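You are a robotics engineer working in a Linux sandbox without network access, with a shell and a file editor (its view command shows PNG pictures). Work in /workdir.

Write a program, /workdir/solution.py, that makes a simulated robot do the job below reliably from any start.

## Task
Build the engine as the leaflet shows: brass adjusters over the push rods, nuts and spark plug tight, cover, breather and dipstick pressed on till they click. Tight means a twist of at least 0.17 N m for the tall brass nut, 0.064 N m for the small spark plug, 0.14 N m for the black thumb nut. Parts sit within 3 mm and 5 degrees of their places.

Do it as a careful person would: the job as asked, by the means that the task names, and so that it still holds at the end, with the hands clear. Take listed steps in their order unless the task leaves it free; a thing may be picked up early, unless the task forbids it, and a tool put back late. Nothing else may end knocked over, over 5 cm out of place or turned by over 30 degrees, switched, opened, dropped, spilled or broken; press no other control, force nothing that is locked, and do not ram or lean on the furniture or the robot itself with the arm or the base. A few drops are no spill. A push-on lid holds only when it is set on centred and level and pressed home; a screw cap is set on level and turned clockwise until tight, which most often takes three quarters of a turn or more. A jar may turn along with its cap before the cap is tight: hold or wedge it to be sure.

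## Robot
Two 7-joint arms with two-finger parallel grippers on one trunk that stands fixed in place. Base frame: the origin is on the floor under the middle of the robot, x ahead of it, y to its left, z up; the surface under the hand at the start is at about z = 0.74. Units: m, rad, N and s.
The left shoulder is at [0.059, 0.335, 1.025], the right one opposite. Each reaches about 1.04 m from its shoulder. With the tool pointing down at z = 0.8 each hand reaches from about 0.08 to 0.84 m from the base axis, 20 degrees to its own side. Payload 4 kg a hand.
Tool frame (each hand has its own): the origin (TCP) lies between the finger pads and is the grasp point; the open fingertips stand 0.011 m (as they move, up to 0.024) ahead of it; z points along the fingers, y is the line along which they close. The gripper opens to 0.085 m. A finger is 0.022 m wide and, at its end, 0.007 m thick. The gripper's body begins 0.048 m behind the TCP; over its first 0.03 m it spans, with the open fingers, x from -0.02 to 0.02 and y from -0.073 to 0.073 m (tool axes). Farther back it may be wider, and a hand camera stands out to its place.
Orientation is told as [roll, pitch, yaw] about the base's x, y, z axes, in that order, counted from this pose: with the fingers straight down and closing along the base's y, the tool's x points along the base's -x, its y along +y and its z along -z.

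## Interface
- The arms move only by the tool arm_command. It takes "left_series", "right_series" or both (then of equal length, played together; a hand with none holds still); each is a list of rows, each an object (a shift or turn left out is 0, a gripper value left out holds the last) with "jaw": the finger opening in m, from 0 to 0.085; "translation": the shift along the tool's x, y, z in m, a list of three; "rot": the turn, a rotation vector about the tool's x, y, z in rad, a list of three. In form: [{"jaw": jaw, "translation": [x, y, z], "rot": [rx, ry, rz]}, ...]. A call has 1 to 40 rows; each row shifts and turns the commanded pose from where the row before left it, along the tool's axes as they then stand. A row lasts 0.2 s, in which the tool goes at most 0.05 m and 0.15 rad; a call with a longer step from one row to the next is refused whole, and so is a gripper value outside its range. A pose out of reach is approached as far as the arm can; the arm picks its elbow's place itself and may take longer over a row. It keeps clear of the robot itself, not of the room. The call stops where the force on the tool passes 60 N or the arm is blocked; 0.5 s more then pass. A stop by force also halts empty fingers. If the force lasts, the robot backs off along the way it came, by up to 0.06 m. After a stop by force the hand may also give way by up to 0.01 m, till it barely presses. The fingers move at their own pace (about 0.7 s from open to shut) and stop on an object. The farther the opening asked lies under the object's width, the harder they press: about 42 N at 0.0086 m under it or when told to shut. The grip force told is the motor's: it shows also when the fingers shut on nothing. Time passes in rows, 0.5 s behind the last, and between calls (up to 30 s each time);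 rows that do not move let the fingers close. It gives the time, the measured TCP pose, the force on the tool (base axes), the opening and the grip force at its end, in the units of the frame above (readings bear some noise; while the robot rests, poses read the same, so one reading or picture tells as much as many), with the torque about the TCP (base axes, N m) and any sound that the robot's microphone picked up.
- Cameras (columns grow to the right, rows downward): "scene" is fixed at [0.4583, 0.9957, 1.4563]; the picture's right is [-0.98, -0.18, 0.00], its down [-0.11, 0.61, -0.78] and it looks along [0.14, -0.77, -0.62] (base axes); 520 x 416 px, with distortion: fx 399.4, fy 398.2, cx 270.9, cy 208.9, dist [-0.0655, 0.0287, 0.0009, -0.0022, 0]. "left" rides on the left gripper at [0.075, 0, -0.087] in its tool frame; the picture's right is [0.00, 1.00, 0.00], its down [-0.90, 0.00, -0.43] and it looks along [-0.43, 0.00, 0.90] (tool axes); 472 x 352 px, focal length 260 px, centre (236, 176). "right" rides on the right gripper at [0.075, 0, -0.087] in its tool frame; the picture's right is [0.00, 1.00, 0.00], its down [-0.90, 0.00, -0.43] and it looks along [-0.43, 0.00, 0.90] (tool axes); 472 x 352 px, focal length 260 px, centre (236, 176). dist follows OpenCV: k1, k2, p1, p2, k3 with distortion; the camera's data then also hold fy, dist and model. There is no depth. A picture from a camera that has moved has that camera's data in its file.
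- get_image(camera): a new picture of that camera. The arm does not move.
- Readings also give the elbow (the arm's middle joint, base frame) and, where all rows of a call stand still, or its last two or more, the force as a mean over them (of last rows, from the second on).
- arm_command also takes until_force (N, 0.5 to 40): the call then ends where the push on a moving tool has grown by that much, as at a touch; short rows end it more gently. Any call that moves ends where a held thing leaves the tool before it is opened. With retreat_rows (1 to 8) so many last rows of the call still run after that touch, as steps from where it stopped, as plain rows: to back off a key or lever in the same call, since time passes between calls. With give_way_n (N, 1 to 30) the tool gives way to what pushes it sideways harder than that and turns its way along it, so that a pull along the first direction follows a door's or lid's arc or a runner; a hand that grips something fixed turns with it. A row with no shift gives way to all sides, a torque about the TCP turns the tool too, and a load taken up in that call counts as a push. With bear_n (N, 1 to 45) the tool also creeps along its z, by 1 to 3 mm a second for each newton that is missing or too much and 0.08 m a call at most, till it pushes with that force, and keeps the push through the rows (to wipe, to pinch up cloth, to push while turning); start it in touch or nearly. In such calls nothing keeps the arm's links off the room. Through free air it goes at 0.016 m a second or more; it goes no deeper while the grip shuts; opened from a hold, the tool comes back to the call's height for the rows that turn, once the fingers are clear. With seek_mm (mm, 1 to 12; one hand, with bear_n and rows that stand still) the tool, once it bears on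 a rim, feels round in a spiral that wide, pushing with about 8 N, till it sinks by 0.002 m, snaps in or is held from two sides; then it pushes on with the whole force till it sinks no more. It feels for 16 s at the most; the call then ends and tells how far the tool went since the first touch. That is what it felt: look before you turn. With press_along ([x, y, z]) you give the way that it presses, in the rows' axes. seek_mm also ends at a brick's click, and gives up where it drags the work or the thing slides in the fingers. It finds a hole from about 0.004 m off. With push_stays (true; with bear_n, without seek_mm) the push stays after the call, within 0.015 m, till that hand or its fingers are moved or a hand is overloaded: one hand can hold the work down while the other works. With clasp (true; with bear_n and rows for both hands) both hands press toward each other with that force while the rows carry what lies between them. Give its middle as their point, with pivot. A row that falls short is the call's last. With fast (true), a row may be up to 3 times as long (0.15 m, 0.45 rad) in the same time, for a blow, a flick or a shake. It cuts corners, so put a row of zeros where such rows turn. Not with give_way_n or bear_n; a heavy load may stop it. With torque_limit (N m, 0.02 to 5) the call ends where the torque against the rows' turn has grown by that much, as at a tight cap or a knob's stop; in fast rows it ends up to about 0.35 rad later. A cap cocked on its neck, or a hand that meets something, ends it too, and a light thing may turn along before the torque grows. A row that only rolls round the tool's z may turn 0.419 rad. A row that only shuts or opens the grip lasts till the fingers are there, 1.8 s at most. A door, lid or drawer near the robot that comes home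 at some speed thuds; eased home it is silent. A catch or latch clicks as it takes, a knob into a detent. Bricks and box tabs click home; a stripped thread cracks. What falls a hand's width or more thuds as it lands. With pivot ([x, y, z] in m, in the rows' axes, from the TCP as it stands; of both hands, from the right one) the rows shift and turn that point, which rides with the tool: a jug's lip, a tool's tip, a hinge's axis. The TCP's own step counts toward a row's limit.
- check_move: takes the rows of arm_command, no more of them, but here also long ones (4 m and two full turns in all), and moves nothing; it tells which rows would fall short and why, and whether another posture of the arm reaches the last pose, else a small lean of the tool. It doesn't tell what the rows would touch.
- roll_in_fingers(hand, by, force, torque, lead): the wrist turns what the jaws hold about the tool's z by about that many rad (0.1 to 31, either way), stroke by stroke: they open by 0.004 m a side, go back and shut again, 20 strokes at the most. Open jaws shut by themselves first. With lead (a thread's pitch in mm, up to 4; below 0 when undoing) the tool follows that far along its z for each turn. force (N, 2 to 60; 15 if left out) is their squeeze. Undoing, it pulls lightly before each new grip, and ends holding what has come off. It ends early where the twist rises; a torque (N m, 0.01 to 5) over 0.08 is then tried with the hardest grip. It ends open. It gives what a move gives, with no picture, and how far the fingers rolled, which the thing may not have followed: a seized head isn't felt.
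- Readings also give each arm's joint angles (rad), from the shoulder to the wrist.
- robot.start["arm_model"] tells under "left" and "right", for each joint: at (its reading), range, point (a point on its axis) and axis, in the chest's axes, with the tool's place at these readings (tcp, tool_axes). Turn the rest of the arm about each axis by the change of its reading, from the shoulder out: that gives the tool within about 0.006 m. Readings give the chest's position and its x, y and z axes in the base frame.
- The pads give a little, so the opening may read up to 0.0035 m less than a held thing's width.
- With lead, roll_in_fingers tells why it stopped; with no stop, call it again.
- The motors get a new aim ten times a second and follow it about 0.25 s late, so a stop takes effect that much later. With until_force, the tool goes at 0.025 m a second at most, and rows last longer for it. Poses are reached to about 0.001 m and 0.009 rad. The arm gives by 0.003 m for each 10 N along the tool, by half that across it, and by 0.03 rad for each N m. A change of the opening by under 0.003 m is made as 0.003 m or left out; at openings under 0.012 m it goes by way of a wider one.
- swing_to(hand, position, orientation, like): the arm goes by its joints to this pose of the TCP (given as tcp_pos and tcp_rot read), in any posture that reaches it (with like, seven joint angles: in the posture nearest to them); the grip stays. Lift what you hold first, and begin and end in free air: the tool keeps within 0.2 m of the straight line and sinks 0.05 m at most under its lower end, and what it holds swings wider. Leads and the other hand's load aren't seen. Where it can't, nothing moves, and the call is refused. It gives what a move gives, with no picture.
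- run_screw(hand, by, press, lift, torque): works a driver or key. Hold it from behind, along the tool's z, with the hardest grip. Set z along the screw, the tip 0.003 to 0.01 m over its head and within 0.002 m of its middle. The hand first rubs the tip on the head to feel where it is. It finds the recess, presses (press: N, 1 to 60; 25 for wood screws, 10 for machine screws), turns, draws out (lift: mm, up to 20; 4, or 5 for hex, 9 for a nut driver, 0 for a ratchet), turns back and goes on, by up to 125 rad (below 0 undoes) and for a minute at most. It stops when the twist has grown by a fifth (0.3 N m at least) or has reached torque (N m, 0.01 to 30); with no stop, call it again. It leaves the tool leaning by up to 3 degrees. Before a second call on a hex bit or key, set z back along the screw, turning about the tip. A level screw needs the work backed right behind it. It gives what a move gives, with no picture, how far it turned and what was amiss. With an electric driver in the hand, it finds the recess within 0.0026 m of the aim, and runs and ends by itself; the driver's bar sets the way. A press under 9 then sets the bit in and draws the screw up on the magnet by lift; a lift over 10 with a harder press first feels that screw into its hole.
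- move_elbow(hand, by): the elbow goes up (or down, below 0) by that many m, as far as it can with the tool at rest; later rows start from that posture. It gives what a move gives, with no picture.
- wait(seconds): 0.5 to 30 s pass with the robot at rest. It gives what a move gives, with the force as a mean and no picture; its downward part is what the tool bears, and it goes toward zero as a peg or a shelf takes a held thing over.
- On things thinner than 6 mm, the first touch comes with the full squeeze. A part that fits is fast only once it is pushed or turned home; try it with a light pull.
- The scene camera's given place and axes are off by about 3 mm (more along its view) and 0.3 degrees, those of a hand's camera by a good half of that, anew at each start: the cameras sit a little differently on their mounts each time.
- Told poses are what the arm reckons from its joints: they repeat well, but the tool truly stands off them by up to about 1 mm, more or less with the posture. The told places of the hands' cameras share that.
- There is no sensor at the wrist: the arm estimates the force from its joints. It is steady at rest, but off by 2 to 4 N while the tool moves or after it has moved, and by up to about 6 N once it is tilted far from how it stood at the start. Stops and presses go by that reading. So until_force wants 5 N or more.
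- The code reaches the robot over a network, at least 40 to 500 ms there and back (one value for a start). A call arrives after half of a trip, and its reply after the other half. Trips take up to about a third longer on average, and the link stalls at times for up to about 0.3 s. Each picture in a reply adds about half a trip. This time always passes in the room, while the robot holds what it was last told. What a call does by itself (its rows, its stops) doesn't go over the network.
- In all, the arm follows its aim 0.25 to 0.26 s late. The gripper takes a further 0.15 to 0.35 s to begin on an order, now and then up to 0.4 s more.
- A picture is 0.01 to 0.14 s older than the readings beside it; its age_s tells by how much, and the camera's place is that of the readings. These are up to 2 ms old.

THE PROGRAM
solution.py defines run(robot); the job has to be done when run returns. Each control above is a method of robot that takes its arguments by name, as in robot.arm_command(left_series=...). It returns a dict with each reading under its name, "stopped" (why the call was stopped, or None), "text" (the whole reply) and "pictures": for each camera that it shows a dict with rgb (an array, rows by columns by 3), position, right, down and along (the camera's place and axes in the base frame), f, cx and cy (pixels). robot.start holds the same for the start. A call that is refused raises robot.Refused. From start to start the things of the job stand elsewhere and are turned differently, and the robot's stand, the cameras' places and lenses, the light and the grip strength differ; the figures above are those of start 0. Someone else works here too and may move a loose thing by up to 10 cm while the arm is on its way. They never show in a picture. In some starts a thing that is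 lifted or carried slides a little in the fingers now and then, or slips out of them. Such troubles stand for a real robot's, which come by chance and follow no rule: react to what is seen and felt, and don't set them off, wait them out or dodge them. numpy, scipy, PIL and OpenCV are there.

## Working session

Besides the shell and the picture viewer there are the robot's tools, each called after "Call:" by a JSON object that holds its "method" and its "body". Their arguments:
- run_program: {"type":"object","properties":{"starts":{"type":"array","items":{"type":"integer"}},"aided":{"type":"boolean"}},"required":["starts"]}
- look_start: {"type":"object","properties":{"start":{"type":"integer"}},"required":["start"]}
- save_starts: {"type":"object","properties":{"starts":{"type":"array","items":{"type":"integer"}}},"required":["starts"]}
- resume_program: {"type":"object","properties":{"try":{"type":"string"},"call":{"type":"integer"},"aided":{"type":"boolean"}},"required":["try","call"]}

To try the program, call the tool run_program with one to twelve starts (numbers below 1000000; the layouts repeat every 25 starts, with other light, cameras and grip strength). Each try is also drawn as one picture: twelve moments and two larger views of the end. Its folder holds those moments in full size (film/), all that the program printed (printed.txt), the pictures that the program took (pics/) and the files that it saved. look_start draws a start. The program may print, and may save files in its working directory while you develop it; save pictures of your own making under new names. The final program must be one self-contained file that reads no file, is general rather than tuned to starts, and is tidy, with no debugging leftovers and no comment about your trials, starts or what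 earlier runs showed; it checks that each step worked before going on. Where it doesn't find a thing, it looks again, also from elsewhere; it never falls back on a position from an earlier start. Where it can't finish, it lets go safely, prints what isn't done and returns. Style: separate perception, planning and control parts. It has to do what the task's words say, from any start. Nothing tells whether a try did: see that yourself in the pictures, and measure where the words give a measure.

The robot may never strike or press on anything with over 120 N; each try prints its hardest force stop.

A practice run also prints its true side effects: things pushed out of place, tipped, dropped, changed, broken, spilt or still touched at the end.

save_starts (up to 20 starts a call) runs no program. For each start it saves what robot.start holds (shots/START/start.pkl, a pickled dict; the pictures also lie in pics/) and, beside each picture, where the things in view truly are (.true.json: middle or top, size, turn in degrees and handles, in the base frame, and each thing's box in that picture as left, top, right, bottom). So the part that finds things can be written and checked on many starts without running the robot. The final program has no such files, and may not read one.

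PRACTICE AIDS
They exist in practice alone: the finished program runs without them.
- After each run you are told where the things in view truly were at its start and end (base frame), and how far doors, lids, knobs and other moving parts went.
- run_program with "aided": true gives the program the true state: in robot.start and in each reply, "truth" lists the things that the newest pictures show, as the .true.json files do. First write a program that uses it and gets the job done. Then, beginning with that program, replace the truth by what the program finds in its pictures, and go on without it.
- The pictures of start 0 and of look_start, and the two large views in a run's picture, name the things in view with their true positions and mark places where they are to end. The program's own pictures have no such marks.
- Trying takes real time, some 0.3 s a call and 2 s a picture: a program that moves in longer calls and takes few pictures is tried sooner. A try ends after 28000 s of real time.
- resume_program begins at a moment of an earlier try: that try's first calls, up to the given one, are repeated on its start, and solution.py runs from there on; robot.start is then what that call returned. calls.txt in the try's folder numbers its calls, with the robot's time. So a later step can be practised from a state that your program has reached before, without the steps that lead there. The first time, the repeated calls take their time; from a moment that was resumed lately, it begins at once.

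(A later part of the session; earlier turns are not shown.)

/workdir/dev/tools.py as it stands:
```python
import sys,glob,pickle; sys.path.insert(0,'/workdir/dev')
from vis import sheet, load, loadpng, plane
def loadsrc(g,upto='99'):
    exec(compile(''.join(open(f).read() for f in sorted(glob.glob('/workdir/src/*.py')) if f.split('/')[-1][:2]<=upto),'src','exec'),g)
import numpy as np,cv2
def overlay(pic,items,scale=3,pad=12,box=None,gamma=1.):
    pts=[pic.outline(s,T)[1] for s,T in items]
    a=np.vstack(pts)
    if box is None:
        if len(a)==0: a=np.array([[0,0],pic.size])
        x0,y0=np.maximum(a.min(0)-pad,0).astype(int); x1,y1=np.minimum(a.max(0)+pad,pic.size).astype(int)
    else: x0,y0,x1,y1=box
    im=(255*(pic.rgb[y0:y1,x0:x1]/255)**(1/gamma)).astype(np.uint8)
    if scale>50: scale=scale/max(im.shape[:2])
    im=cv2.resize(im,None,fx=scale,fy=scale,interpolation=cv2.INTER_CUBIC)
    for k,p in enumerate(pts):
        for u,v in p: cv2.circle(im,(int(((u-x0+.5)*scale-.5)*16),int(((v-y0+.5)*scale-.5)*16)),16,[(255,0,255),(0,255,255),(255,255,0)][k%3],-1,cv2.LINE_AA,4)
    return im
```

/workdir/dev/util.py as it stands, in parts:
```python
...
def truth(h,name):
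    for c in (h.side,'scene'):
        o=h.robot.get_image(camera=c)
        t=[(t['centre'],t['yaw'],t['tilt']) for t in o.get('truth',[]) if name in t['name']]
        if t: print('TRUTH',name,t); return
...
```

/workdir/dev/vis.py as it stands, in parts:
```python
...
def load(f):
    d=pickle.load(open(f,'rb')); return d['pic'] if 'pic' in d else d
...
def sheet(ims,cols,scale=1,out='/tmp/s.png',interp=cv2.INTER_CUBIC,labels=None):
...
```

Call:
{"method": "run_program", "body": {"starts": [100,101,102,103,104,105,106,107,108,109,110,111], "aided": true}}

```text
start 100: the program ran to its end; ended at 37 s after 23 calls; force stops 0; side effects: none; picture: runs/033_start100/film.png
truly, at the start (base frame, m): cam follower middle [0.645, -0.145, 0.754], turned 8.0 degrees; push rod middle [0.7, -0.241, 0.791], turned -90.0 degrees; push rod middle [0.7, -0.283, 0.791], turned -90.0 degrees; yellow base gasket middle [0.696, 0.338, 0.753], turned -87.0 degrees; cylinder barrel middle [0.387, 0.252, 0.768], turned 81.0 degrees; copper head gasket middle [0.702, 0.474, 0.753], turned -94.0 degrees; finned cylinder head middle [0.385, 0.513, 0.774], turned 133.0 degrees; rocker assembly middle [0.574, -0.331, 0.756], turned -54.0 degrees; tall brass nut middle [0.588, -0.217, 0.751], turned 94.0 degrees; tall brass nut middle [0.744, -0.042, 0.751], turned -145.0 degrees; tall brass nut middle [0.636, -0.405, 0.751], turned -138.0 degrees; tall brass nut middle [0.738, 0.092, 0.751], turned -175.0 degrees; small spark plug middle [0.7, -0.199, 0.78], turned -90.0 degrees; black thumb nut middle [0.715, 0.002, 0.747], turned -7.0 degrees; red rocker cover middle [0.836, -0.054, 0.762], turned 60.0 degrees; blue breather middle [0.414, -0.179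, 0.754], turned -19.0 degrees
truly, at the end (base frame, m): cam follower middle [0.645, -0.145, 0.754], turned 8.0 degrees; push rod middle [0.7, -0.241, 0.791], turned -90.0 degrees; cam follower middle [0.632, -0.007, 0.76], turned -43.0 degrees; push rod middle [0.7, -0.283, 0.791], turned -90.0 degrees; yellow base gasket middle [0.696, 0.338, 0.753], turned -87.0 degrees; cylinder barrel middle [0.387, 0.252, 0.768], turned 81.0 degrees; copper head gasket middle [0.702, 0.474, 0.753], turned -94.0 degrees; finned cylinder head middle [0.385, 0.513, 0.774], turned 133.0 degrees; rocker assembly middle [0.574, -0.331, 0.756], turned -54.0 degrees; tall brass nut middle [0.588, -0.217, 0.751], turned 94.0 degrees; tall brass nut middle [0.744, -0.042, 0.751], turned -145.0 degrees; tall brass nut middle [0.636, -0.405, 0.751], turned -138.0 degrees; tall brass nut middle [0.738, 0.092, 0.751], turned -175.0 degrees; small spark plug middle [0.7, -0.199, 0.78], turned -90.0 degrees; black thumb nut middle [0.715, 0.002, 0.747], turned -7.0 degrees; red rocker cover middle [0.836, -0.054, 0.762], turned 60.0 degrees
park l [ 279.7  600.1 1100.8] F [-0.2  0.5  0.7] w 85.2 g 0.1 t 4.6 | []
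 r [ 411.9 -398.9 1029.1] F [ 0.4 -0.7 -0.2] w 85.2 g 0.1 t 10.1 | []
 r [ 692.9 -397.8 1029.2] F [ 0.4 -1.1 -1.1] w 85.2 g 0.0 t 12.7 | []
 r [ 691.6 -148.  1029.1] F [ 0.3  0.8 -1.4] w 85.2 g 0.1 t 15.2 | []
 r [ 410.5 -148.4 1029.2] F [-0.2  1.  -0.6] w 85.2 g 0.1 t 17.7 | []
park r [ 280.4 -600.6 1100. ] F [ 0.6  0.3 -0.5] w 85.2 g 0.1 t 21.3 | []
 l [ 414.2  499.7 1030. ] F [-1.1  0.8 -0.3] w 85.2 g 0.1 t 23.2 | []
 l [ 673.7  499.6 1029.3] F [-1.5 -0.6  0.9] w 85.2 g 0.1 t 25.6 | []
 l [ 693.4  299.6 1028.9] F [-0.9 -0.1  0.3] w 85.2 g 0.0 t 27.8 | []
 l [ 693.2   79.5 1029.5] F [ 0.3  0.2 -1.3] w 85.2 g 0.1 t 30.1 | []
 l [ 412.5   79.9 1029.7] F [-0.3 -0.6 -2. ] w 85.2 g 0.2 t 32.6 | []
 l [ 412.8  300.6 1029.1] F [-1.9 -0.2 -0.3] w 85.2 g 0.0 t 34.7 | []
park l [ 279.  600. 1100.] F [-0.6  1.8 -0.1] w 85.2 g 0.1 t 37.4 | []

start 101: the program ran to its end; ended at 35 s after 23 calls; force stops 0; side effects: none; picture: runs/033_start101/film.png
truly, at the start (base frame, m): cam follower middle [0.648, -0.217, 0.754], turned 9.0 degrees; push rod middle [0.7, -0.241, 0.791], turned -90.0 degrees; cam follower middle [0.74, 0.196, 0.754], turned -102.0 degrees; push rod middle [0.7, -0.283, 0.791], turned -90.0 degrees; yellow base gasket middle [0.7, 0.332, 0.753], turned -88.0 degrees; cylinder barrel middle [0.487, 0.361, 0.768], turned -121.0 degrees; copper head gasket middle [0.704, 0.472, 0.753], turned -91.0 degrees; finned cylinder head middle [0.462, 0.539, 0.774], turned -134.0 degrees; rocker assembly middle [0.483, -0.374, 0.756], turned -62.0 degrees; tall brass nut middle [0.416, -0.081, 0.751], turned -108.0 degrees; tall brass nut middle [0.387, 0.012, 0.751], turned -93.0 degrees; tall brass nut middle [0.484, -0.306, 0.751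], turned 19.0 degrees; tall brass nut middle [0.683, 0.067, 0.751], turned -27.0 degrees; small spark plug middle [0.7, -0.199, 0.78], turned -90.0 degrees; black thumb nut middle [0.558, -0.292, 0.747], turned -102.0 degrees; red rocker cover middle [0.814, -0.315, 0.762], turned -142.0 degrees
truly, at the end (base frame, m): cam follower middle [0.648, -0.217, 0.754], turned 9.0 degrees; cam follower middle [0.74, 0.196, 0.754], turned -102.0 degrees; yellow base gasket middle [0.7, 0.332, 0.753], turned -88.0 degrees; cylinder barrel middle [0.487, 0.361, 0.768], turned -121.0 degrees; copper head gasket middle [0.704, 0.472, 0.753], turned -91.0 degrees; finned cylinder head middle [0.462, 0.539, 0.774], turned -134.0 degrees; rocker assembly middle [0.483, -0.374, 0.756], turned -62.0 degrees; tall brass nut middle [0.416, -0.081, 0.751], turned -108.0 degrees; tall brass nut middle [0.387, 0.012, 0.751], turned -93.0 degrees; tall brass nut middle [0.484, -0.306, 0.751], turned 19.0 degrees; tall brass nut middle [0.683, 0.067, 0.751], turned -27.0 degrees; small spark plug middle [0.7, -0.199, 0.78], turned -90.0 degrees; black thumb nut middle [0.558, -0.292, 0.747], turned -102.0 degrees; red rocker cover middle [0.814, -0.315, 0.762], turned -142.0 degrees; blue breather middle [0.482, -0.185, 0.754], turned -2.0 degrees; yellow dipstick middle [0.553, -0.206, 0.749], turned 26.0 degrees
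park l [ 278.6  600.3 1100. ] F [ 0.  -0.5  0.9] w 85.1 g 0.0 t 4.6 | []
 r [ 412.  -398.8 1029.5] F [-2.2  0.6 -1.5] w 85.1 g 0.1 t 10.0 | []
 r [ 692.5 -398.6 1028.7] F [-1.2  0.9 -1. ] w 85.1 g 0.0 t 12.4 | []
 r [ 692.6 -148.2 1028.9] F [-1.2  0.8 -1. ] w 85.1 g 0.0 t 14.7 | []
 r [ 411.3 -148.2 1029.7] F [-1.5  1.  -0.5] w 85.1 g 0.0 t 17.0 | []
park r [ 279.6 -598.9 1099.7] F [-0.9  0.8 -1.7] w 85.1 g 0.1 t 20.3 | []
 l [ 413.8  500.  1029. ] F [-0.2  0.   0.8] w 85.1 g 0.0 t 22.1 | []
 l [ 673.7  500.7 1028.6] F [0.4 0.6 0.5] w 85.1 g 0.0 t 24.2 | []
 l [ 693.9  300.5 1028.8] F [0.5 0.1 0.7] w 85.1 g 0.0 t 26.2 | []
 l [ 693.7   80.8 1029. ] F [1.1 1.2 0.9] w 85.1 g 0.0 t 28.3 | []
 l [ 413.1   81.1 1028.4] F [0.7 1.7 0.9] w 85.1 g 0.0 t 30.6 | []
 l [ 413.6  300.7 1028.7] F [-0.4  1.4  0.2] w 85.1 g 0.1 t 32.5 | []
park l [ 278.9  600.1 1099.3] F [ 0.  -1.1 -1.1] w 85.1 g 0.1 t 35.0 | []

start 102: the program ran to its end; ended at 44 s after 23 calls; force stops 0; side effects: none; picture: runs/033_start102/film.png
truly, at the start (base frame, m): cam follower middle [0.511, -0.269, 0.754], turned 109.0 degrees; push rod middle [0.75, -0.291, 0.791], turned -90.0 degrees; cam follower middle [0.803, -0.062, 0.754], turned -166.0 degrees; push rod middle [0.75, -0.333, 0.791], turned -90.0 degrees; yellow base gasket middle [0.75, 0.282, 0.753], turned -88.0 degrees; cylinder barrel middle [0.549, 0.309, 0.768], turned 88.0 degrees; copper head gasket middle [0.75, 0.418, 0.753], turned -93.0 degrees; finned cylinder head middle [0.558, 0.472, 0.774], turned -98.0 degrees; rocker assembly middle [0.551, -0.158, 0.756], turned 129.0 degrees; tall brass nut middle [0.545, -0.404, 0.751], turned 136.0 degrees; tall brass nut middle [0.524, -0.062, 0.751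], turned 5.0 degrees; tall brass nut middle [0.487, -0.121, 0.751], turned -4.0 degrees; tall brass nut middle [0.683, -0.317, 0.751], turned 153.0 degrees; small spark plug middle [0.75, -0.249, 0.78], turned -90.0 degrees; black thumb nut middle [0.592, -0.302, 0.747], turned 74.0 degrees; red rocker cover middle [0.902, -0.37, 0.762], turned -19.0 degrees
truly, at the end (base frame, m): push rod middle [0.75, -0.291, 0.791], turned -90.0 degrees; cam follower middle [0.803, -0.062, 0.754], turned -166.0 degrees; push rod middle [0.75, -0.333, 0.791], turned -90.0 degrees; yellow base gasket middle [0.75, 0.282, 0.753], turned -88.0 degrees; cylinder barrel middle [0.549, 0.309, 0.768], turned 88.0 degrees; copper head gasket middle [0.75, 0.418, 0.753], turned -93.0 degrees; finned cylinder head middle [0.558, 0.472, 0.774], turned -98.0 degrees; tall brass nut middle [0.545, -0.404, 0.751], turned 136.0 degrees; tall brass nut middle [0.683, -0.317, 0.751], turned 153.0 degrees; small spark plug middle [0.75, -0.249, 0.78], turned -90.0 degrees; black thumb nut middle [0.592, -0.302, 0.747], turned 74.0 degrees; red rocker cover middle [0.902, -0.37, 0.762], turned -19.0 degrees; blue breather middle [0.691, -0.146, 0.754], turned -107.0 degrees; yellow dipstick middle [0.443, -0.334, 0.749], turned 125.0 degrees
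park l [ 279.8  599.6 1099.9] F [-0.7  1.4  0.6] w 85.3 g 0.0 t 4.7 | []
 r [ 411.6 -398.7 1029.9] F [-0.6 -1.7  0.7] w 85.3 g 0.1 t 10.4 | []
 r [ 692.3 -399.4 1028.6] F [1.1 0.2 1.4] w 85.3 g 0.1 t 13.9 | []
 r [ 692.4 -148.2 1029.5] F [1.8 0.5 0. ] w 85.3 g 0.0 t 16.7 | []
 r [ 412.  -148.6 1029.2] F [ 0.3 -1.7  0.5] w 85.3 g 0.0 t 19.8 | []
park r [ 279.4 -599.8 1099.9] F [ 0.3 -0.1  0.8] w 85.3 g 0.0 t 23.6 | []
 l [ 414.   499.8 1028.1] F [ 1.4  1.5 -0.4] w 85.3 g 0.0 t 25.7 | []
 l [ 673.9  500.  1028.2] F [-0.8  1.7 -0.4] w 85.3 g 0.0 t 28.5 | []
 l [ 693.7  300.3 1029.4] F [ 0.6  3.  -1.3] w 85.3 g 0.0 t 31.9 | []
 l [ 694.6   81.6 1028.7] F [ 0.6 -0.5 -0.6] w 85.3 g 0.0 t 35.1 | []
 l [ 413.7   80.5 1028.7] F [-0.5  0.   1.6] w 85.3 g 0.1 t 38.0 | []
 l [ 413.5  301.1 1028.1] F [-0.2  0.1  0.6] w 85.3 g 0.0 t 40.5 | []
park l [ 279.4  600.6 1099.1] F [-0.3  1.1 -0.4] w 85.3 g 0.1 t 43.6 | []

start 103: the program ran to its end; ended at 36 s after 23 calls; force stops 0; side effects: none; picture: runs/033_start103/film.png
truly, at the start (base frame, m): cam follower middle [0.696, 0.021, 0.754], turned -128.0 degrees; push rod middle [0.7, -0.241, 0.791], turned -90.0 degrees; cam follower middle [0.583, -0.114, 0.754], turned 90.0 degrees; push rod middle [0.7, -0.283, 0.791], turned -90.0 degrees; yellow base gasket middle [0.7, 0.332, 0.753], turned -88.0 degrees; cylinder barrel middle [0.498, 0.316, 0.768], turned -101.0 degrees; copper head gasket middle [0.7, 0.468, 0.753], turned -93.0 degrees; finned cylinder head middle [0.441, 0.52, 0.774], turned 123.0 degrees; rocker assembly middle [0.372, -0.094, 0.756], turned -29.0 degrees; tall brass nut middle [0.749, -0.242, 0.751], turned -47.0 degrees; tall brass nut middle [0.784, -0.022, 0.751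], turned 18.0 degrees; tall brass nut middle [0.571, -0.169, 0.751], turned 78.0 degrees; tall brass nut middle [0.423, 0.116, 0.751], turned -144.0 degrees; small spark plug middle [0.7, -0.199, 0.78], turned -90.0 degrees; black thumb nut middle [0.684, 0.156, 0.747], turned -87.0 degrees; red rocker cover middle [0.735, -0.435, 0.762], turned 110.0 degrees
truly, at the end (base frame, m): cam follower middle [0.696, 0.021, 0.754], turned -128.0 degrees; push rod middle [0.7, -0.241, 0.791], turned -90.0 degrees; cam follower middle [0.583, -0.114, 0.754], turned 90.0 degrees; push rod middle [0.7, -0.283, 0.791], turned -90.0 degrees; yellow base gasket middle [0.7, 0.332, 0.753], turned -88.0 degrees; cylinder barrel middle [0.498, 0.316, 0.768], turned -101.0 degrees; copper head gasket middle [0.7, 0.468, 0.753], turned -93.0 degrees; finned cylinder head middle [0.441, 0.52, 0.774], turned 123.0 degrees; rocker assembly middle [0.372, -0.094, 0.756], turned -29.0 degrees; tall brass nut middle [0.749, -0.242, 0.751], turned -47.0 degrees; tall brass nut middle [0.784, -0.022, 0.751], turned 18.0 degrees; tall brass nut middle [0.571, -0.169, 0.751], turned 78.0 degrees; tall brass nut middle [0.423, 0.116, 0.751], turned -144.0 degrees; small spark plug middle [0.7, -0.199, 0.78], turned -90.0 degrees; black thumb nut middle [0.684, 0.156, 0.747], turned -87.0 degrees; red rocker cover middle [0.735, -0.435, 0.762], turned 110.0 degrees
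park l [ 279.2  600.5 1099.8] F [0.6 0.2 0.9] w 85.2 g 0.0 t 4.6 | []
 r [ 411.3 -398.8 1028.9] F [2.1 1.9 2.2] w 85.2 g 0.1 t 10.0 | []
 r [ 692.6 -399.  1029.3] F [1.2 1.6 0.4] w 85.2 g 0.0 t 12.4 | []
 r [ 692.4 -148.7 1029.9] F [2.1 1.5 2. ] w 85.2 g 0.0 t 14.7 | []
 r [ 412.5 -148.2 1029.8] F [2.7 0.9 0.5] w 85.2 g 0.2 t 17.1 | []
park r [ 279.7 -599.2 1099.9] F [-0.6  2.3  0.3] w 85.2 g 0.1 t 20.4 | []
 l [ 414.   500.1 1028.5] F [-0.5  1.6  0.9] w 85.2 g 0.0 t 22.2 | []
 l [ 673.8  500.5 1028.7] F [-0.7  0.5  0.4] w 85.2 g 0.0 t 24.5 | []
 l [ 693.8  300.1 1029. ] F [-0.8  1.3  0.9] w 85.2 g 0.0 t 26.6 | []
 l [ 693.5   80.6 1029.2] F [0.  0.7 0.8] w 85.2 g 0.0 t 28.8 | []
 l [ 413.3   80.6 1028.5] F [-0.3  1.4  0. ] w 85.2 g 0.1 t 31.1 | []
 l [ 413.   300.7 1029.3] F [-0.5  1.3  0.9] w 85.2 g 0.0 t 33.1 | []
park l [ 279.2  600.2 1099.4] F [0.5 0.2 0.2] w 85.2 g 0.1 t 35.7 | []

start 104: the program ran to its end; ended at 38 s after 23 calls; force stops 0; side effects: none; picture: runs/033_start104/film.png
truly, at the start (base frame, m): cam follower middle [0.657, -0.052, 0.754], turned -143.0 degrees; push rod middle [0.75, -0.191, 0.791], turned -90.0 degrees; cam follower middle [0.485, -0.022, 0.754], turned -90.0 degrees; push rod middle [0.75, -0.233, 0.791], turned -90.0 degrees; yellow base gasket middle [0.75, 0.382, 0.753], turned -88.0 degrees; cylinder barrel middle [0.599, 0.353, 0.768], turned -153.0 degrees; copper head gasket middle [0.755, 0.525, 0.753], turned -93.0 degrees; finned cylinder head middle [0.6, 0.548, 0.774], turned -123.0 degrees; rocker assembly middle [0.579, -0.128, 0.756], turned -141.0 degrees; tall brass nut middle [0.792, 0.093, 0.751], turned 41.0 degrees; tall brass nut middle [0.365, -0.12, 0.751], turned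 131.0 degrees; tall brass nut middle [0.436, -0.323, 0.751], turned 62.0 degrees; tall brass nut middle [0.623, -0.281, 0.751], turned -129.0 degrees; small spark plug middle [0.75, -0.149, 0.78], turned -90.0 degrees; black thumb nut middle [0.449, 0.09, 0.747], turned -152.0 degrees; red rocker cover middle [0.514, -0.215, 0.762], turned -164.0 degrees
truly, at the end (base frame, m): cam follower middle [0.657, -0.052, 0.754], turned -143.0 degrees; push rod middle [0.75, -0.191, 0.791], turned -90.0 degrees; cam follower middle [0.485, -0.022, 0.754], turned -90.0 degrees; push rod middle [0.75, -0.233, 0.791], turned -90.0 degrees; yellow base gasket middle [0.75, 0.382, 0.753], turned -88.0 degrees; cylinder barrel middle [0.599, 0.353, 0.768], turned -153.0 degrees; copper head gasket middle [0.755, 0.525, 0.753], turned -93.0 degrees; finned cylinder head middle [0.6, 0.548, 0.774], turned -123.0 degrees; rocker assembly middle [0.579, -0.128, 0.756], turned -141.0 degrees; tall brass nut middle [0.792, 0.093, 0.751], turned 41.0 degrees; tall brass nut middle [0.365, -0.12, 0.751], turned 131.0 degrees; tall brass nut middle [0.436, -0.323, 0.751], turned 62.0 degrees; tall brass nut middle [0.623, -0.281, 0.751], turned -129.0 degrees; small spark plug middle [0.75, -0.149, 0.78], turned -90.0 degrees; black thumb nut middle [0.449, 0.09, 0.747], turned -152.0 degrees; red rocker cover middle [0.514, -0.215, 0.762], turned -164.0 degrees
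park l [ 279.6  600.4 1101.1] F [ 1.2 -0.5  0.1] w 85.1 g 0.0 t 4.6 | []
 r [ 412.1 -398.9 1028.3] F [0.9 2.5 1.3] w 85.1 g 0.0 t 10.2 | []
 r [ 692.4 -398.9 1029.1] F [1.4 1.6 0.1] w 85.1 g 0.0 t 13.0 | []
 r [ 692.4 -148.6 1028.8] F [0.9 0.3 1. ] w 85.1 g 0.1 t 15.4 | []
 r [ 411.7 -148.7 1029.5] F [1.5 0.6 0.1] w 85.1 g 0.0 t 17.9 | []
park r [ 279.5 -599.9 1099.4] F [0.1 2.3 2.1] w 85.1 g 0.0 t 21.5 | []
 l [ 413.5  500.9 1029.6] F [ 0.9 -0.3 -0.9] w 85.1 g 0.1 t 23.4 | []
 l [ 673.7  500.  1029. ] F [ 1.4 -1.3 -0.4] w 85.1 g 0.0 t 25.8 | []
 l [ 693.3  300.2 1029.7] F [ 1.6  0.  -0.8] w 85.1 g 0.1 t 28.1 | []
 l [ 694.1   79.9 1029.5] F [ 0.2 -0.7 -0.6] w 85.1 g 0.1 t 30.1 | []
 l [ 413.2   80.9 1029.6] F [ 1.1 -0.6 -0.4] w 85.1 g 0.0 t 32.7 | []
 l [ 413.2  300.2 1029.2] F [ 1.  -1.5  0.3] w 85.1 g 0.0 t 34.8 | []
park l [ 279.2  600.6 1100.7] F [ 1.1  0.  -0.9] w 85.1 g 0.0 t 37.5 | []

start 105: the program ran to its end; ended at 38 s after 23 calls; force stops 0; side effects: none; picture: runs/033_start105/film.png
truly, at the start (base frame, m): cam follower middle [0.774, -0.2, 0.754], turned 80.0 degrees; push rod middle [0.7, -0.291, 0.791], turned -90.0 degrees; cam follower middle [0.488, -0.228, 0.754], turned -20.0 degrees; push rod middle [0.7, -0.333, 0.791], turned -90.0 degrees; yellow base gasket middle [0.7, 0.282, 0.753], turned -88.0 degrees; cylinder barrel middle [0.553, 0.308, 0.768], turned 91.0 degrees; copper head gasket middle [0.7, 0.42, 0.753], turned -99.0 degrees; finned cylinder head middle [0.536, 0.477, 0.774], turned 143.0 degrees; rocker assembly middle [0.73, -0.057, 0.756], turned -13.0 degrees; tall brass nut middle [0.757, 0.129, 0.751], turned -65.0 degrees; tall brass nut middle [0.869, -0.227, 0.751], turned -75.0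 degrees; tall brass nut middle [0.846, -0.161, 0.751], turned -6.0 degrees; tall brass nut middle [0.296, -0.337, 0.751], turned -124.0 degrees; small spark plug middle [0.7, -0.249, 0.78], turned -90.0 degrees; black thumb nut middle [0.733, -0.205, 0.747], turned 169.0 degrees; red rocker cover middle [0.576, -0.222, 0.762], turned -104.0 degrees
truly, at the end (base frame, m): cam follower middle [0.774, -0.2, 0.754], turned 80.0 degrees; push rod middle [0.7, -0.291, 0.791], turned -90.0 degrees; cam follower middle [0.488, -0.228, 0.754], turned -20.0 degrees; push rod middle [0.7, -0.333, 0.791], turned -90.0 degrees; yellow base gasket middle [0.7, 0.282, 0.753], turned -88.0 degrees; cylinder barrel middle [0.553, 0.308, 0.768], turned 91.0 degrees; copper head gasket middle [0.7, 0.42, 0.753], turned -99.0 degrees; finned cylinder head middle [0.536, 0.477, 0.774], turned 143.0 degrees; rocker assembly middle [0.73, -0.057, 0.756], turned -13.0 degrees; tall brass nut middle [0.757, 0.129, 0.751], turned -65.0 degrees; tall brass nut middle [0.869, -0.227, 0.751], turned -75.0 degrees; tall brass nut middle [0.846, -0.161, 0.751], turned -6.0 degrees; tall brass nut middle [0.296, -0.337, 0.751], turned -124.0 degrees; small spark plug middle [0.7, -0.249, 0.78], turned -90.0 degrees; black thumb nut middle [0.733, -0.205, 0.747], turned 169.0 degrees; red rocker cover middle [0.576, -0.222, 0.762], turned -104.0 degrees
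park l [ 280.2  600.1 1099.9] F [ 0.5 -1.1  0.8] w 85.2 g 0.0 t 4.6 | []
 r [ 411.4 -398.7 1029.3] F [0.8 3.1 0.7] w 85.2 g 0.0 t 10.1 | []
 r [ 692.5 -398.2 1028.9] F [0.3 1.2 0.1] w 85.2 g 0.0 t 13.2 | []
 r [ 691.8 -147.9 1029.5] F [ 0.8  0.9 -0.3] w 85.2 g 0.1 t 15.5 | []
 r [ 411.2 -148.5 1029.7] F [2.1 1.7 0.7] w 85.2 g 0.0 t 18.0 | []
park r [ 279.9 -599.5 1099.7] F [-0.1  1.   0.5] w 85.2 g 0.1 t 21.5 | []
 l [ 414.   499.8 1028.3] F [0.2 0.3 1.7] w 85.2 g 0.0 t 23.3 | []
 l [ 674.5  500.2 1028.7] F [-1.  -1.8  1.4] w 85.2 g 0.0 t 25.8 | []
 l [ 693.5  299.4 1028.6] F [1.  0.6 1.6] w 85.2 g 0.2 t 28.1 | []
 l [ 693.5   79.6 1028.6] F [ 1.3 -0.8  2.6] w 85.2 g 0.0 t 30.3 | []
 l [ 412.7   80.7 1028.5] F [ 0.4 -0.2  2.1] w 85.2 g 0.0 t 32.8 | []
 l [ 412.9  300.3 1027.8] F [-0.2 -0.6  1. ] w 85.2 g 0.1 t 34.9 | []
park l [ 279.5  600.6 1099.1] F [ 0.7 -1.8  0.5] w 85.2 g 0.1 t 37.6 | []

start 106: the program ran to its end; ended at 38 s after 23 calls; force stops 0; side effects: none; picture: runs/033_start106/film.png
truly, at the start (base frame, m): cam follower middle [0.322, -0.261, 0.754], turned 35.0 degrees; push rod middle [0.7, -0.291, 0.791], turned -90.0 degrees; cam follower middle [0.616, -0.084, 0.76], turned 108.0 degrees; push rod middle [0.7, -0.333, 0.791], turned -90.0 degrees; yellow base gasket middle [0.697, 0.279, 0.753], turned -90.0 degrees; cylinder barrel middle [0.35, 0.166, 0.768], turned -135.0 degrees; copper head gasket middle [0.7, 0.418, 0.753], turned -93.0 degrees; finned cylinder head middle [0.4, 0.503, 0.774], turned -144.0 degrees; rocker assembly middle [0.526, -0.25, 0.756], turned -96.0 degrees; tall brass nut middle [0.728, -0.006, 0.751], turned 175.0 degrees; tall brass nut middle [0.799, -0.397, 0.751], turned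 -20.0 degrees; tall brass nut middle [0.662, 0.124, 0.751], turned 7.0 degrees; tall brass nut middle [0.789, -0.117, 0.751], turned -17.0 degrees; small spark plug middle [0.7, -0.249, 0.78], turned -90.0 degrees; black thumb nut middle [0.507, -0.179, 0.747], turned 175.0 degrees; red rocker cover middle [0.375, -0.116, 0.762], turned 45.0 degrees
truly, at the end (base frame, m): push rod middle [0.7, -0.291, 0.791], turned -90.0 degrees; push rod middle [0.7, -0.333, 0.791], turned -90.0 degrees; yellow base gasket middle [0.697, 0.279, 0.753], turned -90.0 degrees; cylinder barrel middle [0.35, 0.166, 0.768], turned -135.0 degrees; copper head gasket middle [0.7, 0.418, 0.753], turned -93.0 degrees; finned cylinder head middle [0.4, 0.503, 0.774], turned -144.0 degrees; tall brass nut middle [0.728, -0.006, 0.751], turned 175.0 degrees; tall brass nut middle [0.799, -0.397, 0.751], turned -20.0 degrees; tall brass nut middle [0.662, 0.124, 0.751], turned 7.0 degrees; tall brass nut middle [0.789, -0.117, 0.751], turned -17.0 degrees; small spark plug middle [0.7, -0.249, 0.78], turned -90.0 degrees; blue breather middle [0.727, -0.468, 0.754], turned 84.0 degrees; yellow dipstick middle [0.814, -0.33, 0.749], turned -125.0 degrees
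park l [ 279.4  600.4 1099.1] F [ 1.5 -1.8 -0.1] w 85.3 g 0.0 t 4.6 | []
 r [ 411.6 -398.9 1028.9] F [-0.4  2.   0.4] w 85.3 g 0.0 t 10.1 | []
 r [ 692.7 -398.9 1029.6] F [-0.9 -0.7  0.1] w 85.3 g 0.1 t 12.8 | []
 r [ 693.1 -148.8 1030.4] F [ 0.5 -1.1  0.8] w 85.3 g 0.1 t 15.2 | []
 r [ 412.4 -148.6 1028.9] F [ 1.1  0.7 -0.1] w 85.3 g 0.1 t 18.0 | []
park r [ 279.7 -599.5 1100.1] F [-0.2 -0.8 -1.4] w 85.3 g 0.1 t 21.6 | []
 l [ 413.5  500.7 1028.5] F [-0.7 -0.8  0.2] w 85.3 g 0.1 t 23.5 | []
 l [ 673.6  500.8 1027.9] F [ 1.3 -0.2  0.3] w 85.3 g 0.1 t 25.8 | []
 l [ 693.4  300.6 1028.4] F [ 1.2  0.2 -0.3] w 85.3 g 0.0 t 28.1 | []
 l [ 694.    80.  1028.4] F [ 1.  -1.1  0.3] w 85.3 g 0.2 t 30.2 | []
 l [ 413.2   80.2 1028.7] F [ 0.6 -0.8  0.7] w 85.3 g 0.0 t 32.7 | []
 l [ 412.7  300.7 1028.2] F [ 0.1 -0.7 -0.5] w 85.3 g 0.0 t 34.8 | []
park l [ 279.1  599.9 1098.9] F [ 0.4 -0.5  0.9] w 85.3 g 0.1 t 37.5 | []

start 107: the program ran to its end; ended at 41 s after 23 calls; force stops 0; side effects: none; picture: runs/033_start107/film.png
truly, at the start (base frame, m): cam follower middle [0.804, -0.272, 0.754], turned 62.0 degrees; push rod middle [0.7, -0.241, 0.791], turned -90.0 degrees; cam follower middle [0.523, -0.248, 0.754], turned -83.0 degrees; push rod middle [0.7, -0.283, 0.791], turned -90.0 degrees; yellow base gasket middle [0.7, 0.332, 0.753], turned -88.0 degrees; cylinder barrel middle [0.531, 0.346, 0.768], turned 126.0 degrees; copper head gasket middle [0.698, 0.472, 0.753], turned -95.0 degrees; finned cylinder head middle [0.347, 0.384, 0.774], turned 156.0 degrees; rocker assembly middle [0.471, -0.018, 0.756], turned 65.0 degrees; tall brass nut middle [0.596, -0.179, 0.751], turned 61.0 degrees; tall brass nut middle [0.593, -0.435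, 0.751], turned -81.0 degrees; tall brass nut middle [0.368, -0.042, 0.751], turned 168.0 degrees; tall brass nut middle [0.728, -0.019, 0.751], turned -157.0 degrees; small spark plug middle [0.7, -0.199, 0.78], turned -90.0 degrees; black thumb nut middle [0.723, 0.079, 0.747], turned -130.0 degrees; red rocker cover middle [0.539, -0.362, 0.762], turned 174.0 degrees
truly, at the end (base frame, m): cam follower middle [0.804, -0.272, 0.754], turned 62.0 degrees; push rod middle [0.7, -0.241, 0.791], turned -90.0 degrees; cam follower middle [0.523, -0.248, 0.754], turned -83.0 degrees; push rod middle [0.7, -0.283, 0.791], turned -90.0 degrees; yellow base gasket middle [0.7, 0.332, 0.753], turned -88.0 degrees; cylinder barrel middle [0.531, 0.346, 0.768], turned 126.0 degrees; copper head gasket middle [0.698, 0.472, 0.753], turned -95.0 degrees; finned cylinder head middle [0.347, 0.384, 0.774], turned 156.0 degrees; rocker assembly middle [0.471, -0.018, 0.756], turned 65.0 degrees; tall brass nut middle [0.596, -0.179, 0.751], turned 61.0 degrees; tall brass nut middle [0.593, -0.435, 0.751], turned -81.0 degrees; tall brass nut middle [0.368, -0.042, 0.751], turned 168.0 degrees; tall brass nut middle [0.728, -0.019, 0.751], turned -157.0 degrees; small spark plug middle [0.7, -0.199, 0.78], turned -90.0 degrees; black thumb nut middle [0.723, 0.079, 0.747], turned -130.0 degrees; red rocker cover middle [0.539, -0.362, 0.762], turned 174.0 degrees
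park l [ 279.6  600.7 1100.4] F [-0.9 -0.3  2.5] w 85.2 g 0.1 t 4.6 | []
 r [ 411.3 -398.6 1029.4] F [0.2 1.3 0.3] w 85.2 g 0.1 t 10.2 | []
 r [ 691.9 -398.3 1028.9] F [-0.1  1.4  0.2] w 85.2 g 0.1 t 14.2 | []
 r [ 692.4 -148.3 1029.5] F [1.6 1.6 2.3] w 85.2 g 0.1 t 16.8 | []
 r [ 412.  -148.1 1029. ] F [-0.7  0.7  0.8] w 85.2 g 0.1 t 19.5 | []
park r [ 280.4 -599.3 1100.7] F [0.9 2.2 1.1] w 85.2 g 0.0 t 23.2 | []
 l [ 413.9  500.  1029.5] F [-2.9  0.5  0.9] w 85.2 g 0.1 t 25.1 | []
 l [ 674.3  500.  1028.3] F [-2.1  1.2  0.5] w 85.2 g 0.0 t 27.6 | []
 l [ 693.7  299.5 1029.6] F [-2.   0.3  2. ] w 85.2 g 0.1 t 30.1 | []
 l [ 693.5   80.1 1029.3] F [-0.7 -0.6  2.6] w 85.2 g 0.1 t 32.6 | []
 l [ 412.8   80.4 1029.5] F [-2.6  0.8  2.4] w 85.2 g 0.1 t 35.3 | []
 l [ 413.   301.  1029.2] F [-1.6 -1.2  2.3] w 85.2 g 0.0 t 37.6 | []
park l [ 280.   599.9 1099.4] F [-0.4  2.7  1.8] w 85.2 g 0.0 t 40.5 | []

start 108: the program ran to its end; ended at 41 s after 23 calls; force stops 0; side effects: none; picture: runs/033_start108/film.png
truly, at the start (base frame, m): cam follower middle [0.731, 0.077, 0.754], turned 50.0 degrees; push rod middle [0.7, -0.241, 0.791], turned -90.0 degrees; cam follower middle [0.624, -0.215, 0.754], turned 113.0 degrees; push rod middle [0.7, -0.283, 0.791], turned -90.0 degrees; yellow base gasket middle [0.7, 0.332, 0.753], turned -88.0 degrees; cylinder barrel middle [0.551, 0.346, 0.768], turned -75.0 degrees; copper head gasket middle [0.694, 0.469, 0.753], turned -92.0 degrees; finned cylinder head middle [0.354, 0.4, 0.774], turned -51.0 degrees; rocker assembly middle [0.612, -0.172, 0.756], turned -93.0 degrees; tall brass nut middle [0.408, 0.109, 0.751], turned -137.0 degrees; tall brass nut middle [0.816, -0.178, 0.751],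 turned 129.0 degrees; tall brass nut middle [0.786, -0.123, 0.751], turned 140.0 degrees; tall brass nut middle [0.518, -0.338, 0.751], turned 112.0 degrees; small spark plug middle [0.7, -0.199, 0.78], turned -90.0 degrees; black thumb nut middle [0.775, -0.006, 0.747], turned 85.0 degrees; red rocker cover middle [0.508, -0.223, 0.762], turned 99.0 degrees
truly, at the end (base frame, m): cam follower middle [0.731, 0.077, 0.754], turned 50.0 degrees; push rod middle [0.7, -0.241, 0.791], turned -90.0 degrees; push rod middle [0.7, -0.283, 0.791], turned -90.0 degrees; yellow base gasket middle [0.7, 0.332, 0.753], turned -88.0 degrees; cylinder barrel middle [0.551, 0.346, 0.768], turned -75.0 degrees; copper head gasket middle [0.694, 0.469, 0.753], turned -92.0 degrees; finned cylinder head middle [0.354, 0.4, 0.774], turned -51.0 degrees; rocker assembly middle [0.612, -0.172, 0.756], turned -93.0 degrees; tall brass nut middle [0.408, 0.109, 0.751], turned -137.0 degrees; tall brass nut middle [0.816, -0.178, 0.751], turned 129.0 degrees; tall brass nut middle [0.786, -0.123, 0.751], turned 140.0 degrees; tall brass nut middle [0.518, -0.338, 0.751], turned 112.0 degrees; small spark plug middle [0.7, -0.199, 0.78], turned -90.0 degrees; black thumb nut middle [0.775, -0.006, 0.747], turned 85.0 degrees; red rocker cover middle [0.508, -0.223, 0.762], turned 99.0 degrees; blue breather middle [0.863, -0.372, 0.754], turned 116.0 degrees
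park l [ 278.9  600.3 1100.3] F [0.  0.1 2. ] w 85.2 g 0.0 t 4.7 | []
 r [ 411.6 -398.7 1029.4] F [ 0.9 -0.5  0.3] w 85.2 g 0.0 t 10.3 | []
 r [ 692.6 -398.9 1029.4] F [ 0.6 -0.8  0.5] w 85.2 g 0.1 t 13.7 | []
 r [ 692.1 -148.1 1029.7] F [ 0.9 -0.3 -0.7] w 85.2 g 0.1 t 16.5 | []
 r [ 411.7 -148.9 1029.8] F [ 2.6 -2.3  2. ] w 85.2 g 0.1 t 19.3 | []
park r [ 279.7 -600.2 1100.1] F [1.4 0.7 0.2] w 85.2 g 0.1 t 22.9 | []
 l [ 413.   500.2 1029.1] F [-0.4  1.2  0.8] w 85.2 g 0.1 t 25.0 | []
 l [ 673.3  500.3 1028.6] F [-1.   0.8  0.9] w 85.2 g 0.0 t 27.8 | []
 l [ 693.5  300.6 1028.9] F [-0.1  0.   0.8] w 85.2 g 0.0 t 30.3 | []
 l [ 694.    80.2 1028.5] F [-1.2  1.2  1.7] w 85.2 g 0.1 t 32.8 | []
 l [ 413.3   80.3 1028.5] F [0.6 1.3 1.3] w 85.2 g 0.0 t 35.7 | []
 l [ 413.4  300.6 1028.5] F [-1.  -0.2  0.9] w 85.2 g 0.0 t 38.1 | []
park l [ 278.7  599.8 1099.4] F [-0.3  0.4  1.7] w 85.2 g 0.0 t 41.1 | []

start 109: the program ran to its end; ended at 35 s after 23 calls; force stops 0; side effects: none; picture: runs/033_start109/film.png
truly, at the start (base frame, m): cam follower middle [0.534, -0.295, 0.754], turned 150.0 degrees; push rod middle [0.7, -0.241, 0.791], turned -90.0 degrees; cam follower middle [0.735, 0.132, 0.754], turned 99.0 degrees; push rod middle [0.7, -0.283, 0.791], turned -90.0 degrees; yellow base gasket middle [0.695, 0.334, 0.753], turned -89.0 degrees; cylinder barrel middle [0.489, 0.338, 0.768], turned 96.0 degrees; copper head gasket middle [0.694, 0.461, 0.753], turned -93.0 degrees; finned cylinder head middle [0.461, 0.477, 0.774], turned 168.0 degrees; rocker assembly middle [0.533, -0.411, 0.756], turned -73.0 degrees; tall brass nut middle [0.621, -0.13, 0.751], turned -146.0 degrees; tall brass nut middle [0.805, -0.064, 0.751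], turned 103.0 degrees; tall brass nut middle [0.824, -0.28, 0.751], turned -38.0 degrees; tall brass nut middle [0.657, -0.191, 0.751], turned 111.0 degrees; small spark plug middle [0.7, -0.199, 0.78], turned -90.0 degrees; black thumb nut middle [0.436, -0.04, 0.747], turned -6.0 degrees; red rocker cover middle [0.647, -0.46, 0.762], turned -19.0 degrees
truly, at the end (base frame, m): cam follower middle [0.534, -0.295, 0.754], turned 150.0 degrees; cam follower middle [0.735, 0.132, 0.754], turned 99.0 degrees; push rod middle [0.7, -0.283, 0.791], turned -90.0 degrees; yellow base gasket middle [0.695, 0.334, 0.753], turned -89.0 degrees; cylinder barrel middle [0.489, 0.338, 0.768], turned 96.0 degrees; copper head gasket middle [0.694, 0.461, 0.753], turned -93.0 degrees; finned cylinder head middle [0.461, 0.477, 0.774], turned 168.0 degrees; rocker assembly middle [0.533, -0.411, 0.756], turned -73.0 degrees; tall brass nut middle [0.621, -0.13, 0.751], turned -146.0 degrees; tall brass nut middle [0.805, -0.064, 0.751], turned 103.0 degrees; tall brass nut middle [0.824, -0.28, 0.751], turned -38.0 degrees; tall brass nut middle [0.657, -0.191, 0.751], turned 111.0 degrees; small spark plug middle [0.7, -0.199, 0.78], turned -90.0 degrees; black thumb nut middle [0.436, -0.04, 0.747], turned -6.0 degrees; red rocker cover middle [0.647, -0.46, 0.762], turned -19.0 degrees; blue breather middle [0.555, -0.241, 0.754], turned 11.0 degrees
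park l [ 279.4  600.4 1100.3] F [-0.8 -0.6  0.4] w 85.1 g 0.0 t 4.7 | []
 r [ 412.3 -399.1 1029.4] F [ 1.1 -1.4  2.5] w 85.1 g 0.2 t 10.1 | []
 r [ 692.2 -398.1 1029. ] F [ 0.1 -0.7  2.3] w 85.1 g 0.0 t 12.6 | []
 r [ 691.4 -147.9 1029.5] F [ 1.1 -1.2  1.2] w 85.1 g 0.0 t 14.6 | []
 r [ 411.5 -148.9 1028.9] F [ 1.7 -1.4  2.8] w 85.1 g 0.2 t 17.0 | []
park r [ 280.4 -600.  1100.6] F [-0.6 -0.9  1.4] w 85.1 g 0.1 t 20.4 | []
 l [ 413.4  500.7 1028.6] F [-0.3 -0.2  0.9] w 85.1 g 0.0 t 22.1 | []
 l [ 673.6  500.6 1028.6] F [-2.1 -0.1  2. ] w 85.1 g 0.1 t 24.3 | []
 l [ 693.2  300.9 1028.4] F [-0.8  1.1  0.3] w 85.1 g 0.1 t 26.3 | []
 l [ 693.3   80.5 1029.3] F [-1.3  1.2 -0.4] w 85.1 g 0.0 t 28.3 | []
 l [ 413.2   80.8 1029.5] F [-2.5 -0.8 -1.1] w 85.1 g 0.0 t 30.5 | []
 l [ 413.   300.9 1028.5] F [-1.4 -1.  -1.9] w 85.1 g 0.0 t 32.4 | []
park l [ 279.1  600.3 1099.7] F [-0.1 -0.4  1. ] w 85.1 g 0.0 t 34.8 | []

start 110: the program ran to its end; ended at 36 s after 23 calls; force stops 0; side effects: none; picture: runs/033_start110/film.png
truly, at the start (base frame, m): cam follower middle [0.478, -0.109, 0.754], turned 138.0 degrees; push rod middle [0.7, -0.191, 0.791], turned -90.0 degrees; cam follower middle [0.688, 0.016, 0.754], turned 139.0 degrees; push rod middle [0.7, -0.233, 0.791], turned -90.0 degrees; yellow base gasket middle [0.7, 0.382, 0.753], turned -88.0 degrees; cylinder barrel middle [0.464, 0.415, 0.768], turned 61.0 degrees; copper head gasket middle [0.7, 0.518, 0.753], turned -93.0 degrees; finned cylinder head middle [0.543, 0.584, 0.774], turned -172.0 degrees; rocker assembly middle [0.779, -0.241, 0.756], turned 5.0 degrees; tall brass nut middle [0.522, 0.295, 0.751], turned 23.0 degrees; tall brass nut middle [0.658, 0.178, 0.751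], turned -18.0 degrees; tall brass nut middle [0.429, 0.136, 0.751], turned 20.0 degrees; tall brass nut middle [0.571, -0.132, 0.751], turned 82.0 degrees; small spark plug middle [0.7, -0.149, 0.78], turned -90.0 degrees; black thumb nut middle [0.624, -0.109, 0.747], turned -118.0 degrees; red rocker cover middle [0.556, -0.338, 0.762], turned -130.0 degrees
truly, at the end (base frame, m): cam follower middle [0.478, -0.109, 0.754], turned 138.0 degrees; push rod middle [0.7, -0.191, 0.791], turned -90.0 degrees; cam follower middle [0.688, 0.016, 0.754], turned 139.0 degrees; push rod middle [0.7, -0.233, 0.791], turned -90.0 degrees; yellow base gasket middle [0.7, 0.382, 0.753], turned -88.0 degrees; cylinder barrel middle [0.464, 0.415, 0.768], turned 61.0 degrees; copper head gasket middle [0.7, 0.518, 0.753], turned -93.0 degrees; finned cylinder head middle [0.543, 0.584, 0.774], turned -172.0 degrees; rocker assembly middle [0.779, -0.241, 0.756], turned 5.0 degrees; tall brass nut middle [0.522, 0.295, 0.751], turned 23.0 degrees; tall brass nut middle [0.658, 0.178, 0.751], turned -18.0 degrees; tall brass nut middle [0.429, 0.136, 0.751], turned 20.0 degrees; tall brass nut middle [0.571, -0.132, 0.751], turned 82.0 degrees; small spark plug middle [0.7, -0.149, 0.78], turned -90.0 degrees; black thumb nut middle [0.624, -0.109, 0.747], turned -118.0 degrees; red rocker cover middle [0.556, -0.338, 0.762], turned -130.0 degrees
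park l [ 279.8  599.9 1098.5] F [-0.8  0.9  1.8] w 85.1 g 0.1 t 4.6 | []
 r [ 411.9 -399.  1028.9] F [-1.1  0.4  0.1] w 85.1 g 0.0 t 9.9 | []
 r [ 692.1 -398.9 1028.7] F [-0.2  0.1 -1.4] w 85.1 g 0.1 t 12.8 | []
 r [ 691.8 -148.3 1029.2] F [-1.1 -0.3 -0.9] w 85.1 g 0.0 t 15.1 | []
 r [ 411.7 -148.5 1029. ] F [-0.2 -0.3  0.3] w 85.1 g 0.0 t 17.4 | []
park r [ 279.9 -600.2 1099.6] F [-1.7  0.5 -0.8] w 85.1 g 0.1 t 20.6 | []
 l [ 414.1  499.5 1027.8] F [-2.   0.8 -0.1] w 85.1 g 0.1 t 22.4 | []
 l [ 674.7  500.2 1028.3] F [-2.1  0.   0.5] w 85.1 g 0.1 t 24.6 | []
 l [ 694.1  300.4 1027.6] F [-1.   0.8  1.4] w 85.1 g 0.0 t 26.7 | []
 l [ 693.9   80.2 1028.6] F [-2.2  0.3  0.6] w 85.1 g 0.1 t 28.7 | []
 l [ 413.4   80.1 1027.6] F [-1.5  0.   1.8] w 85.1 g 0.1 t 31.0 | []
 l [ 413.2  300.5 1027.5] F [-2.7 -0.9 -0.3] w 85.1 g 0.0 t 32.9 | []
park l [ 279.6  600.3 1097.9] F [ 0.5 -1.5  1.5] w 85.1 g 0.0 t 35.5 | []

start 111: the program ran to its end; ended at 36 s after 23 calls; force stops 0; side effects: none; picture: runs/033_start111/film.png
truly, at the start (base frame, m): cam follower middle [0.751, 0.214, 0.754], turned -99.0 degrees; push rod middle [0.7, -0.141, 0.791], turned -90.0 degrees; cam follower middle [0.511, -0.174, 0.754], turned 78.0 degrees; push rod middle [0.7, -0.183, 0.791], turned -90.0 degrees; yellow base gasket middle [0.7, 0.432, 0.753], turned -88.0 degrees; cylinder barrel middle [0.385, 0.371, 0.768], turned 118.0 degrees; copper head gasket middle [0.7, 0.568, 0.753], turned -93.0 degrees; finned cylinder head middle [0.483, 0.608, 0.774], turned 63.0 degrees; rocker assembly middle [0.606, -0.031, 0.756], turned 96.0 degrees; tall brass nut middle [0.707, 0.194, 0.751], turned 95.0 degrees; tall brass nut middle [0.644, -0.306, 0.751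], turned -162.0 degrees; tall brass nut middle [0.712, 0.137, 0.751], turned 52.0 degrees; tall brass nut middle [0.483, 0.134, 0.752], turned 168.0 degrees; small spark plug middle [0.7, -0.099, 0.78], turned -90.0 degrees; black thumb nut middle [0.479, -0.273, 0.747], turned 22.0 degrees; red rocker cover middle [0.88, -0.069, 0.762], turned -39.0 degrees
truly, at the end (base frame, m): push rod middle [0.7, -0.141, 0.791], turned -90.0 degrees; cam follower middle [0.511, -0.174, 0.754], turned 78.0 degrees; push rod middle [0.7, -0.183, 0.791], turned -90.0 degrees; yellow base gasket middle [0.7, 0.432, 0.753], turned -88.0 degrees; cylinder barrel middle [0.385, 0.371, 0.768], turned 118.0 degrees; copper head gasket middle [0.7, 0.568, 0.753], turned -93.0 degrees; finned cylinder head middle [0.483, 0.608, 0.774], turned 63.0 degrees; rocker assembly middle [0.606, -0.031, 0.756], turned 96.0 degrees; tall brass nut middle [0.707, 0.194, 0.751], turned 95.0 degrees; tall brass nut middle [0.644, -0.306, 0.751], turned -162.0 degrees; tall brass nut middle [0.712, 0.137, 0.751], turned 52.0 degrees; tall brass nut middle [0.483, 0.134, 0.752], turned 168.0 degrees; small spark plug middle [0.7, -0.099, 0.78], turned -90.0 degrees; black thumb nut middle [0.479, -0.273, 0.747], turned 22.0 degrees; red rocker cover middle [0.88, -0.069, 0.762], turned -39.0 degrees; blue breather middle [0.504, -0.322, 0.754], turned 7.0 degrees
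park l [ 279.2  600.2 1099.3] F [1.5 0.1 1.6] w 85.2 g 0.0 t 4.6 | []
 r [ 412.  -399.6 1028.8] F [0.7 0.5 2.5] w 85.2 g 0.1 t 10.0 | []
 r [ 692.1 -399.7 1029.4] F [-1.7  2.5  0.7] w 85.2 g 0.0 t 12.4 | []
 r [ 692.4 -149.2 1029.5] F [1.1 0.8 0.2] w 85.2 g 0.0 t 14.7 | []
 r [ 411.7 -148.5 1029.7] F [0.8 0.9 0.9] w 85.2 g 0.1 t 17.1 | []
park r [ 279.8 -600.  1099.6] F [0.3 1.6 0.8] w 85.2 g 0.1 t 20.3 | []
 l [ 413.6  500.8 1028. ] F [0.6 0.9 0.4] w 85.2 g 0.1 t 22.2 | []
 l [ 673.1  500.9 1027.4] F [-1.1 -0.1  0.6] w 85.2 g 0.1 t 24.6 | []
 l [ 693.9  301.3 1027.9] F [-0.4 -0.9  2.3] w 85.2 g 0.0 t 26.7 | []
 l [ 694.2   81.1 1028.2] F [-0.2 -0.4  1.3] w 85.2 g 0.1 t 28.9 | []
 l [ 413.9   81.  1027.7] F [ 0.6 -0.3  0.9] w 85.2 g 0.1 t 31.2 | []
 l [ 413.3  301.  1028.4] F [ 0.1 -0.9  0.4] w 85.2 g 0.0 t 33.2 | []
park l [ 278.5  600.1 1099.3] F [ 1.9  0.2 -0.3] w 85.2 g 0.1 t 35.8 | []
```

```bash
cd /workdir
cat > /tmp/e.py <<'E'
import sys; sys.path.insert(0,'/workdir/dev')
from tools import *
ims=[]
for s in range(100,112):
    st,v=pickle.load(open(f'/workdir/runs/033_start{s}/survey.pkl','rb'))
    ims.append(v[2]['pic']['rgb'])
    T={}
    for o in v:
        for t in o['truth']: T[(t['name'],tuple(np.round(t['centre'],2)))]=t
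    print(s,len(T),end='; ')
sheet(ims,4)
E
python /tmp/e.py
```

```text
100 18; 101 18; 102 16; 103 17; 104 16; 105 16; 106 16; 107 16; 108 16; 109 17; 110 16; 111 16; 
```

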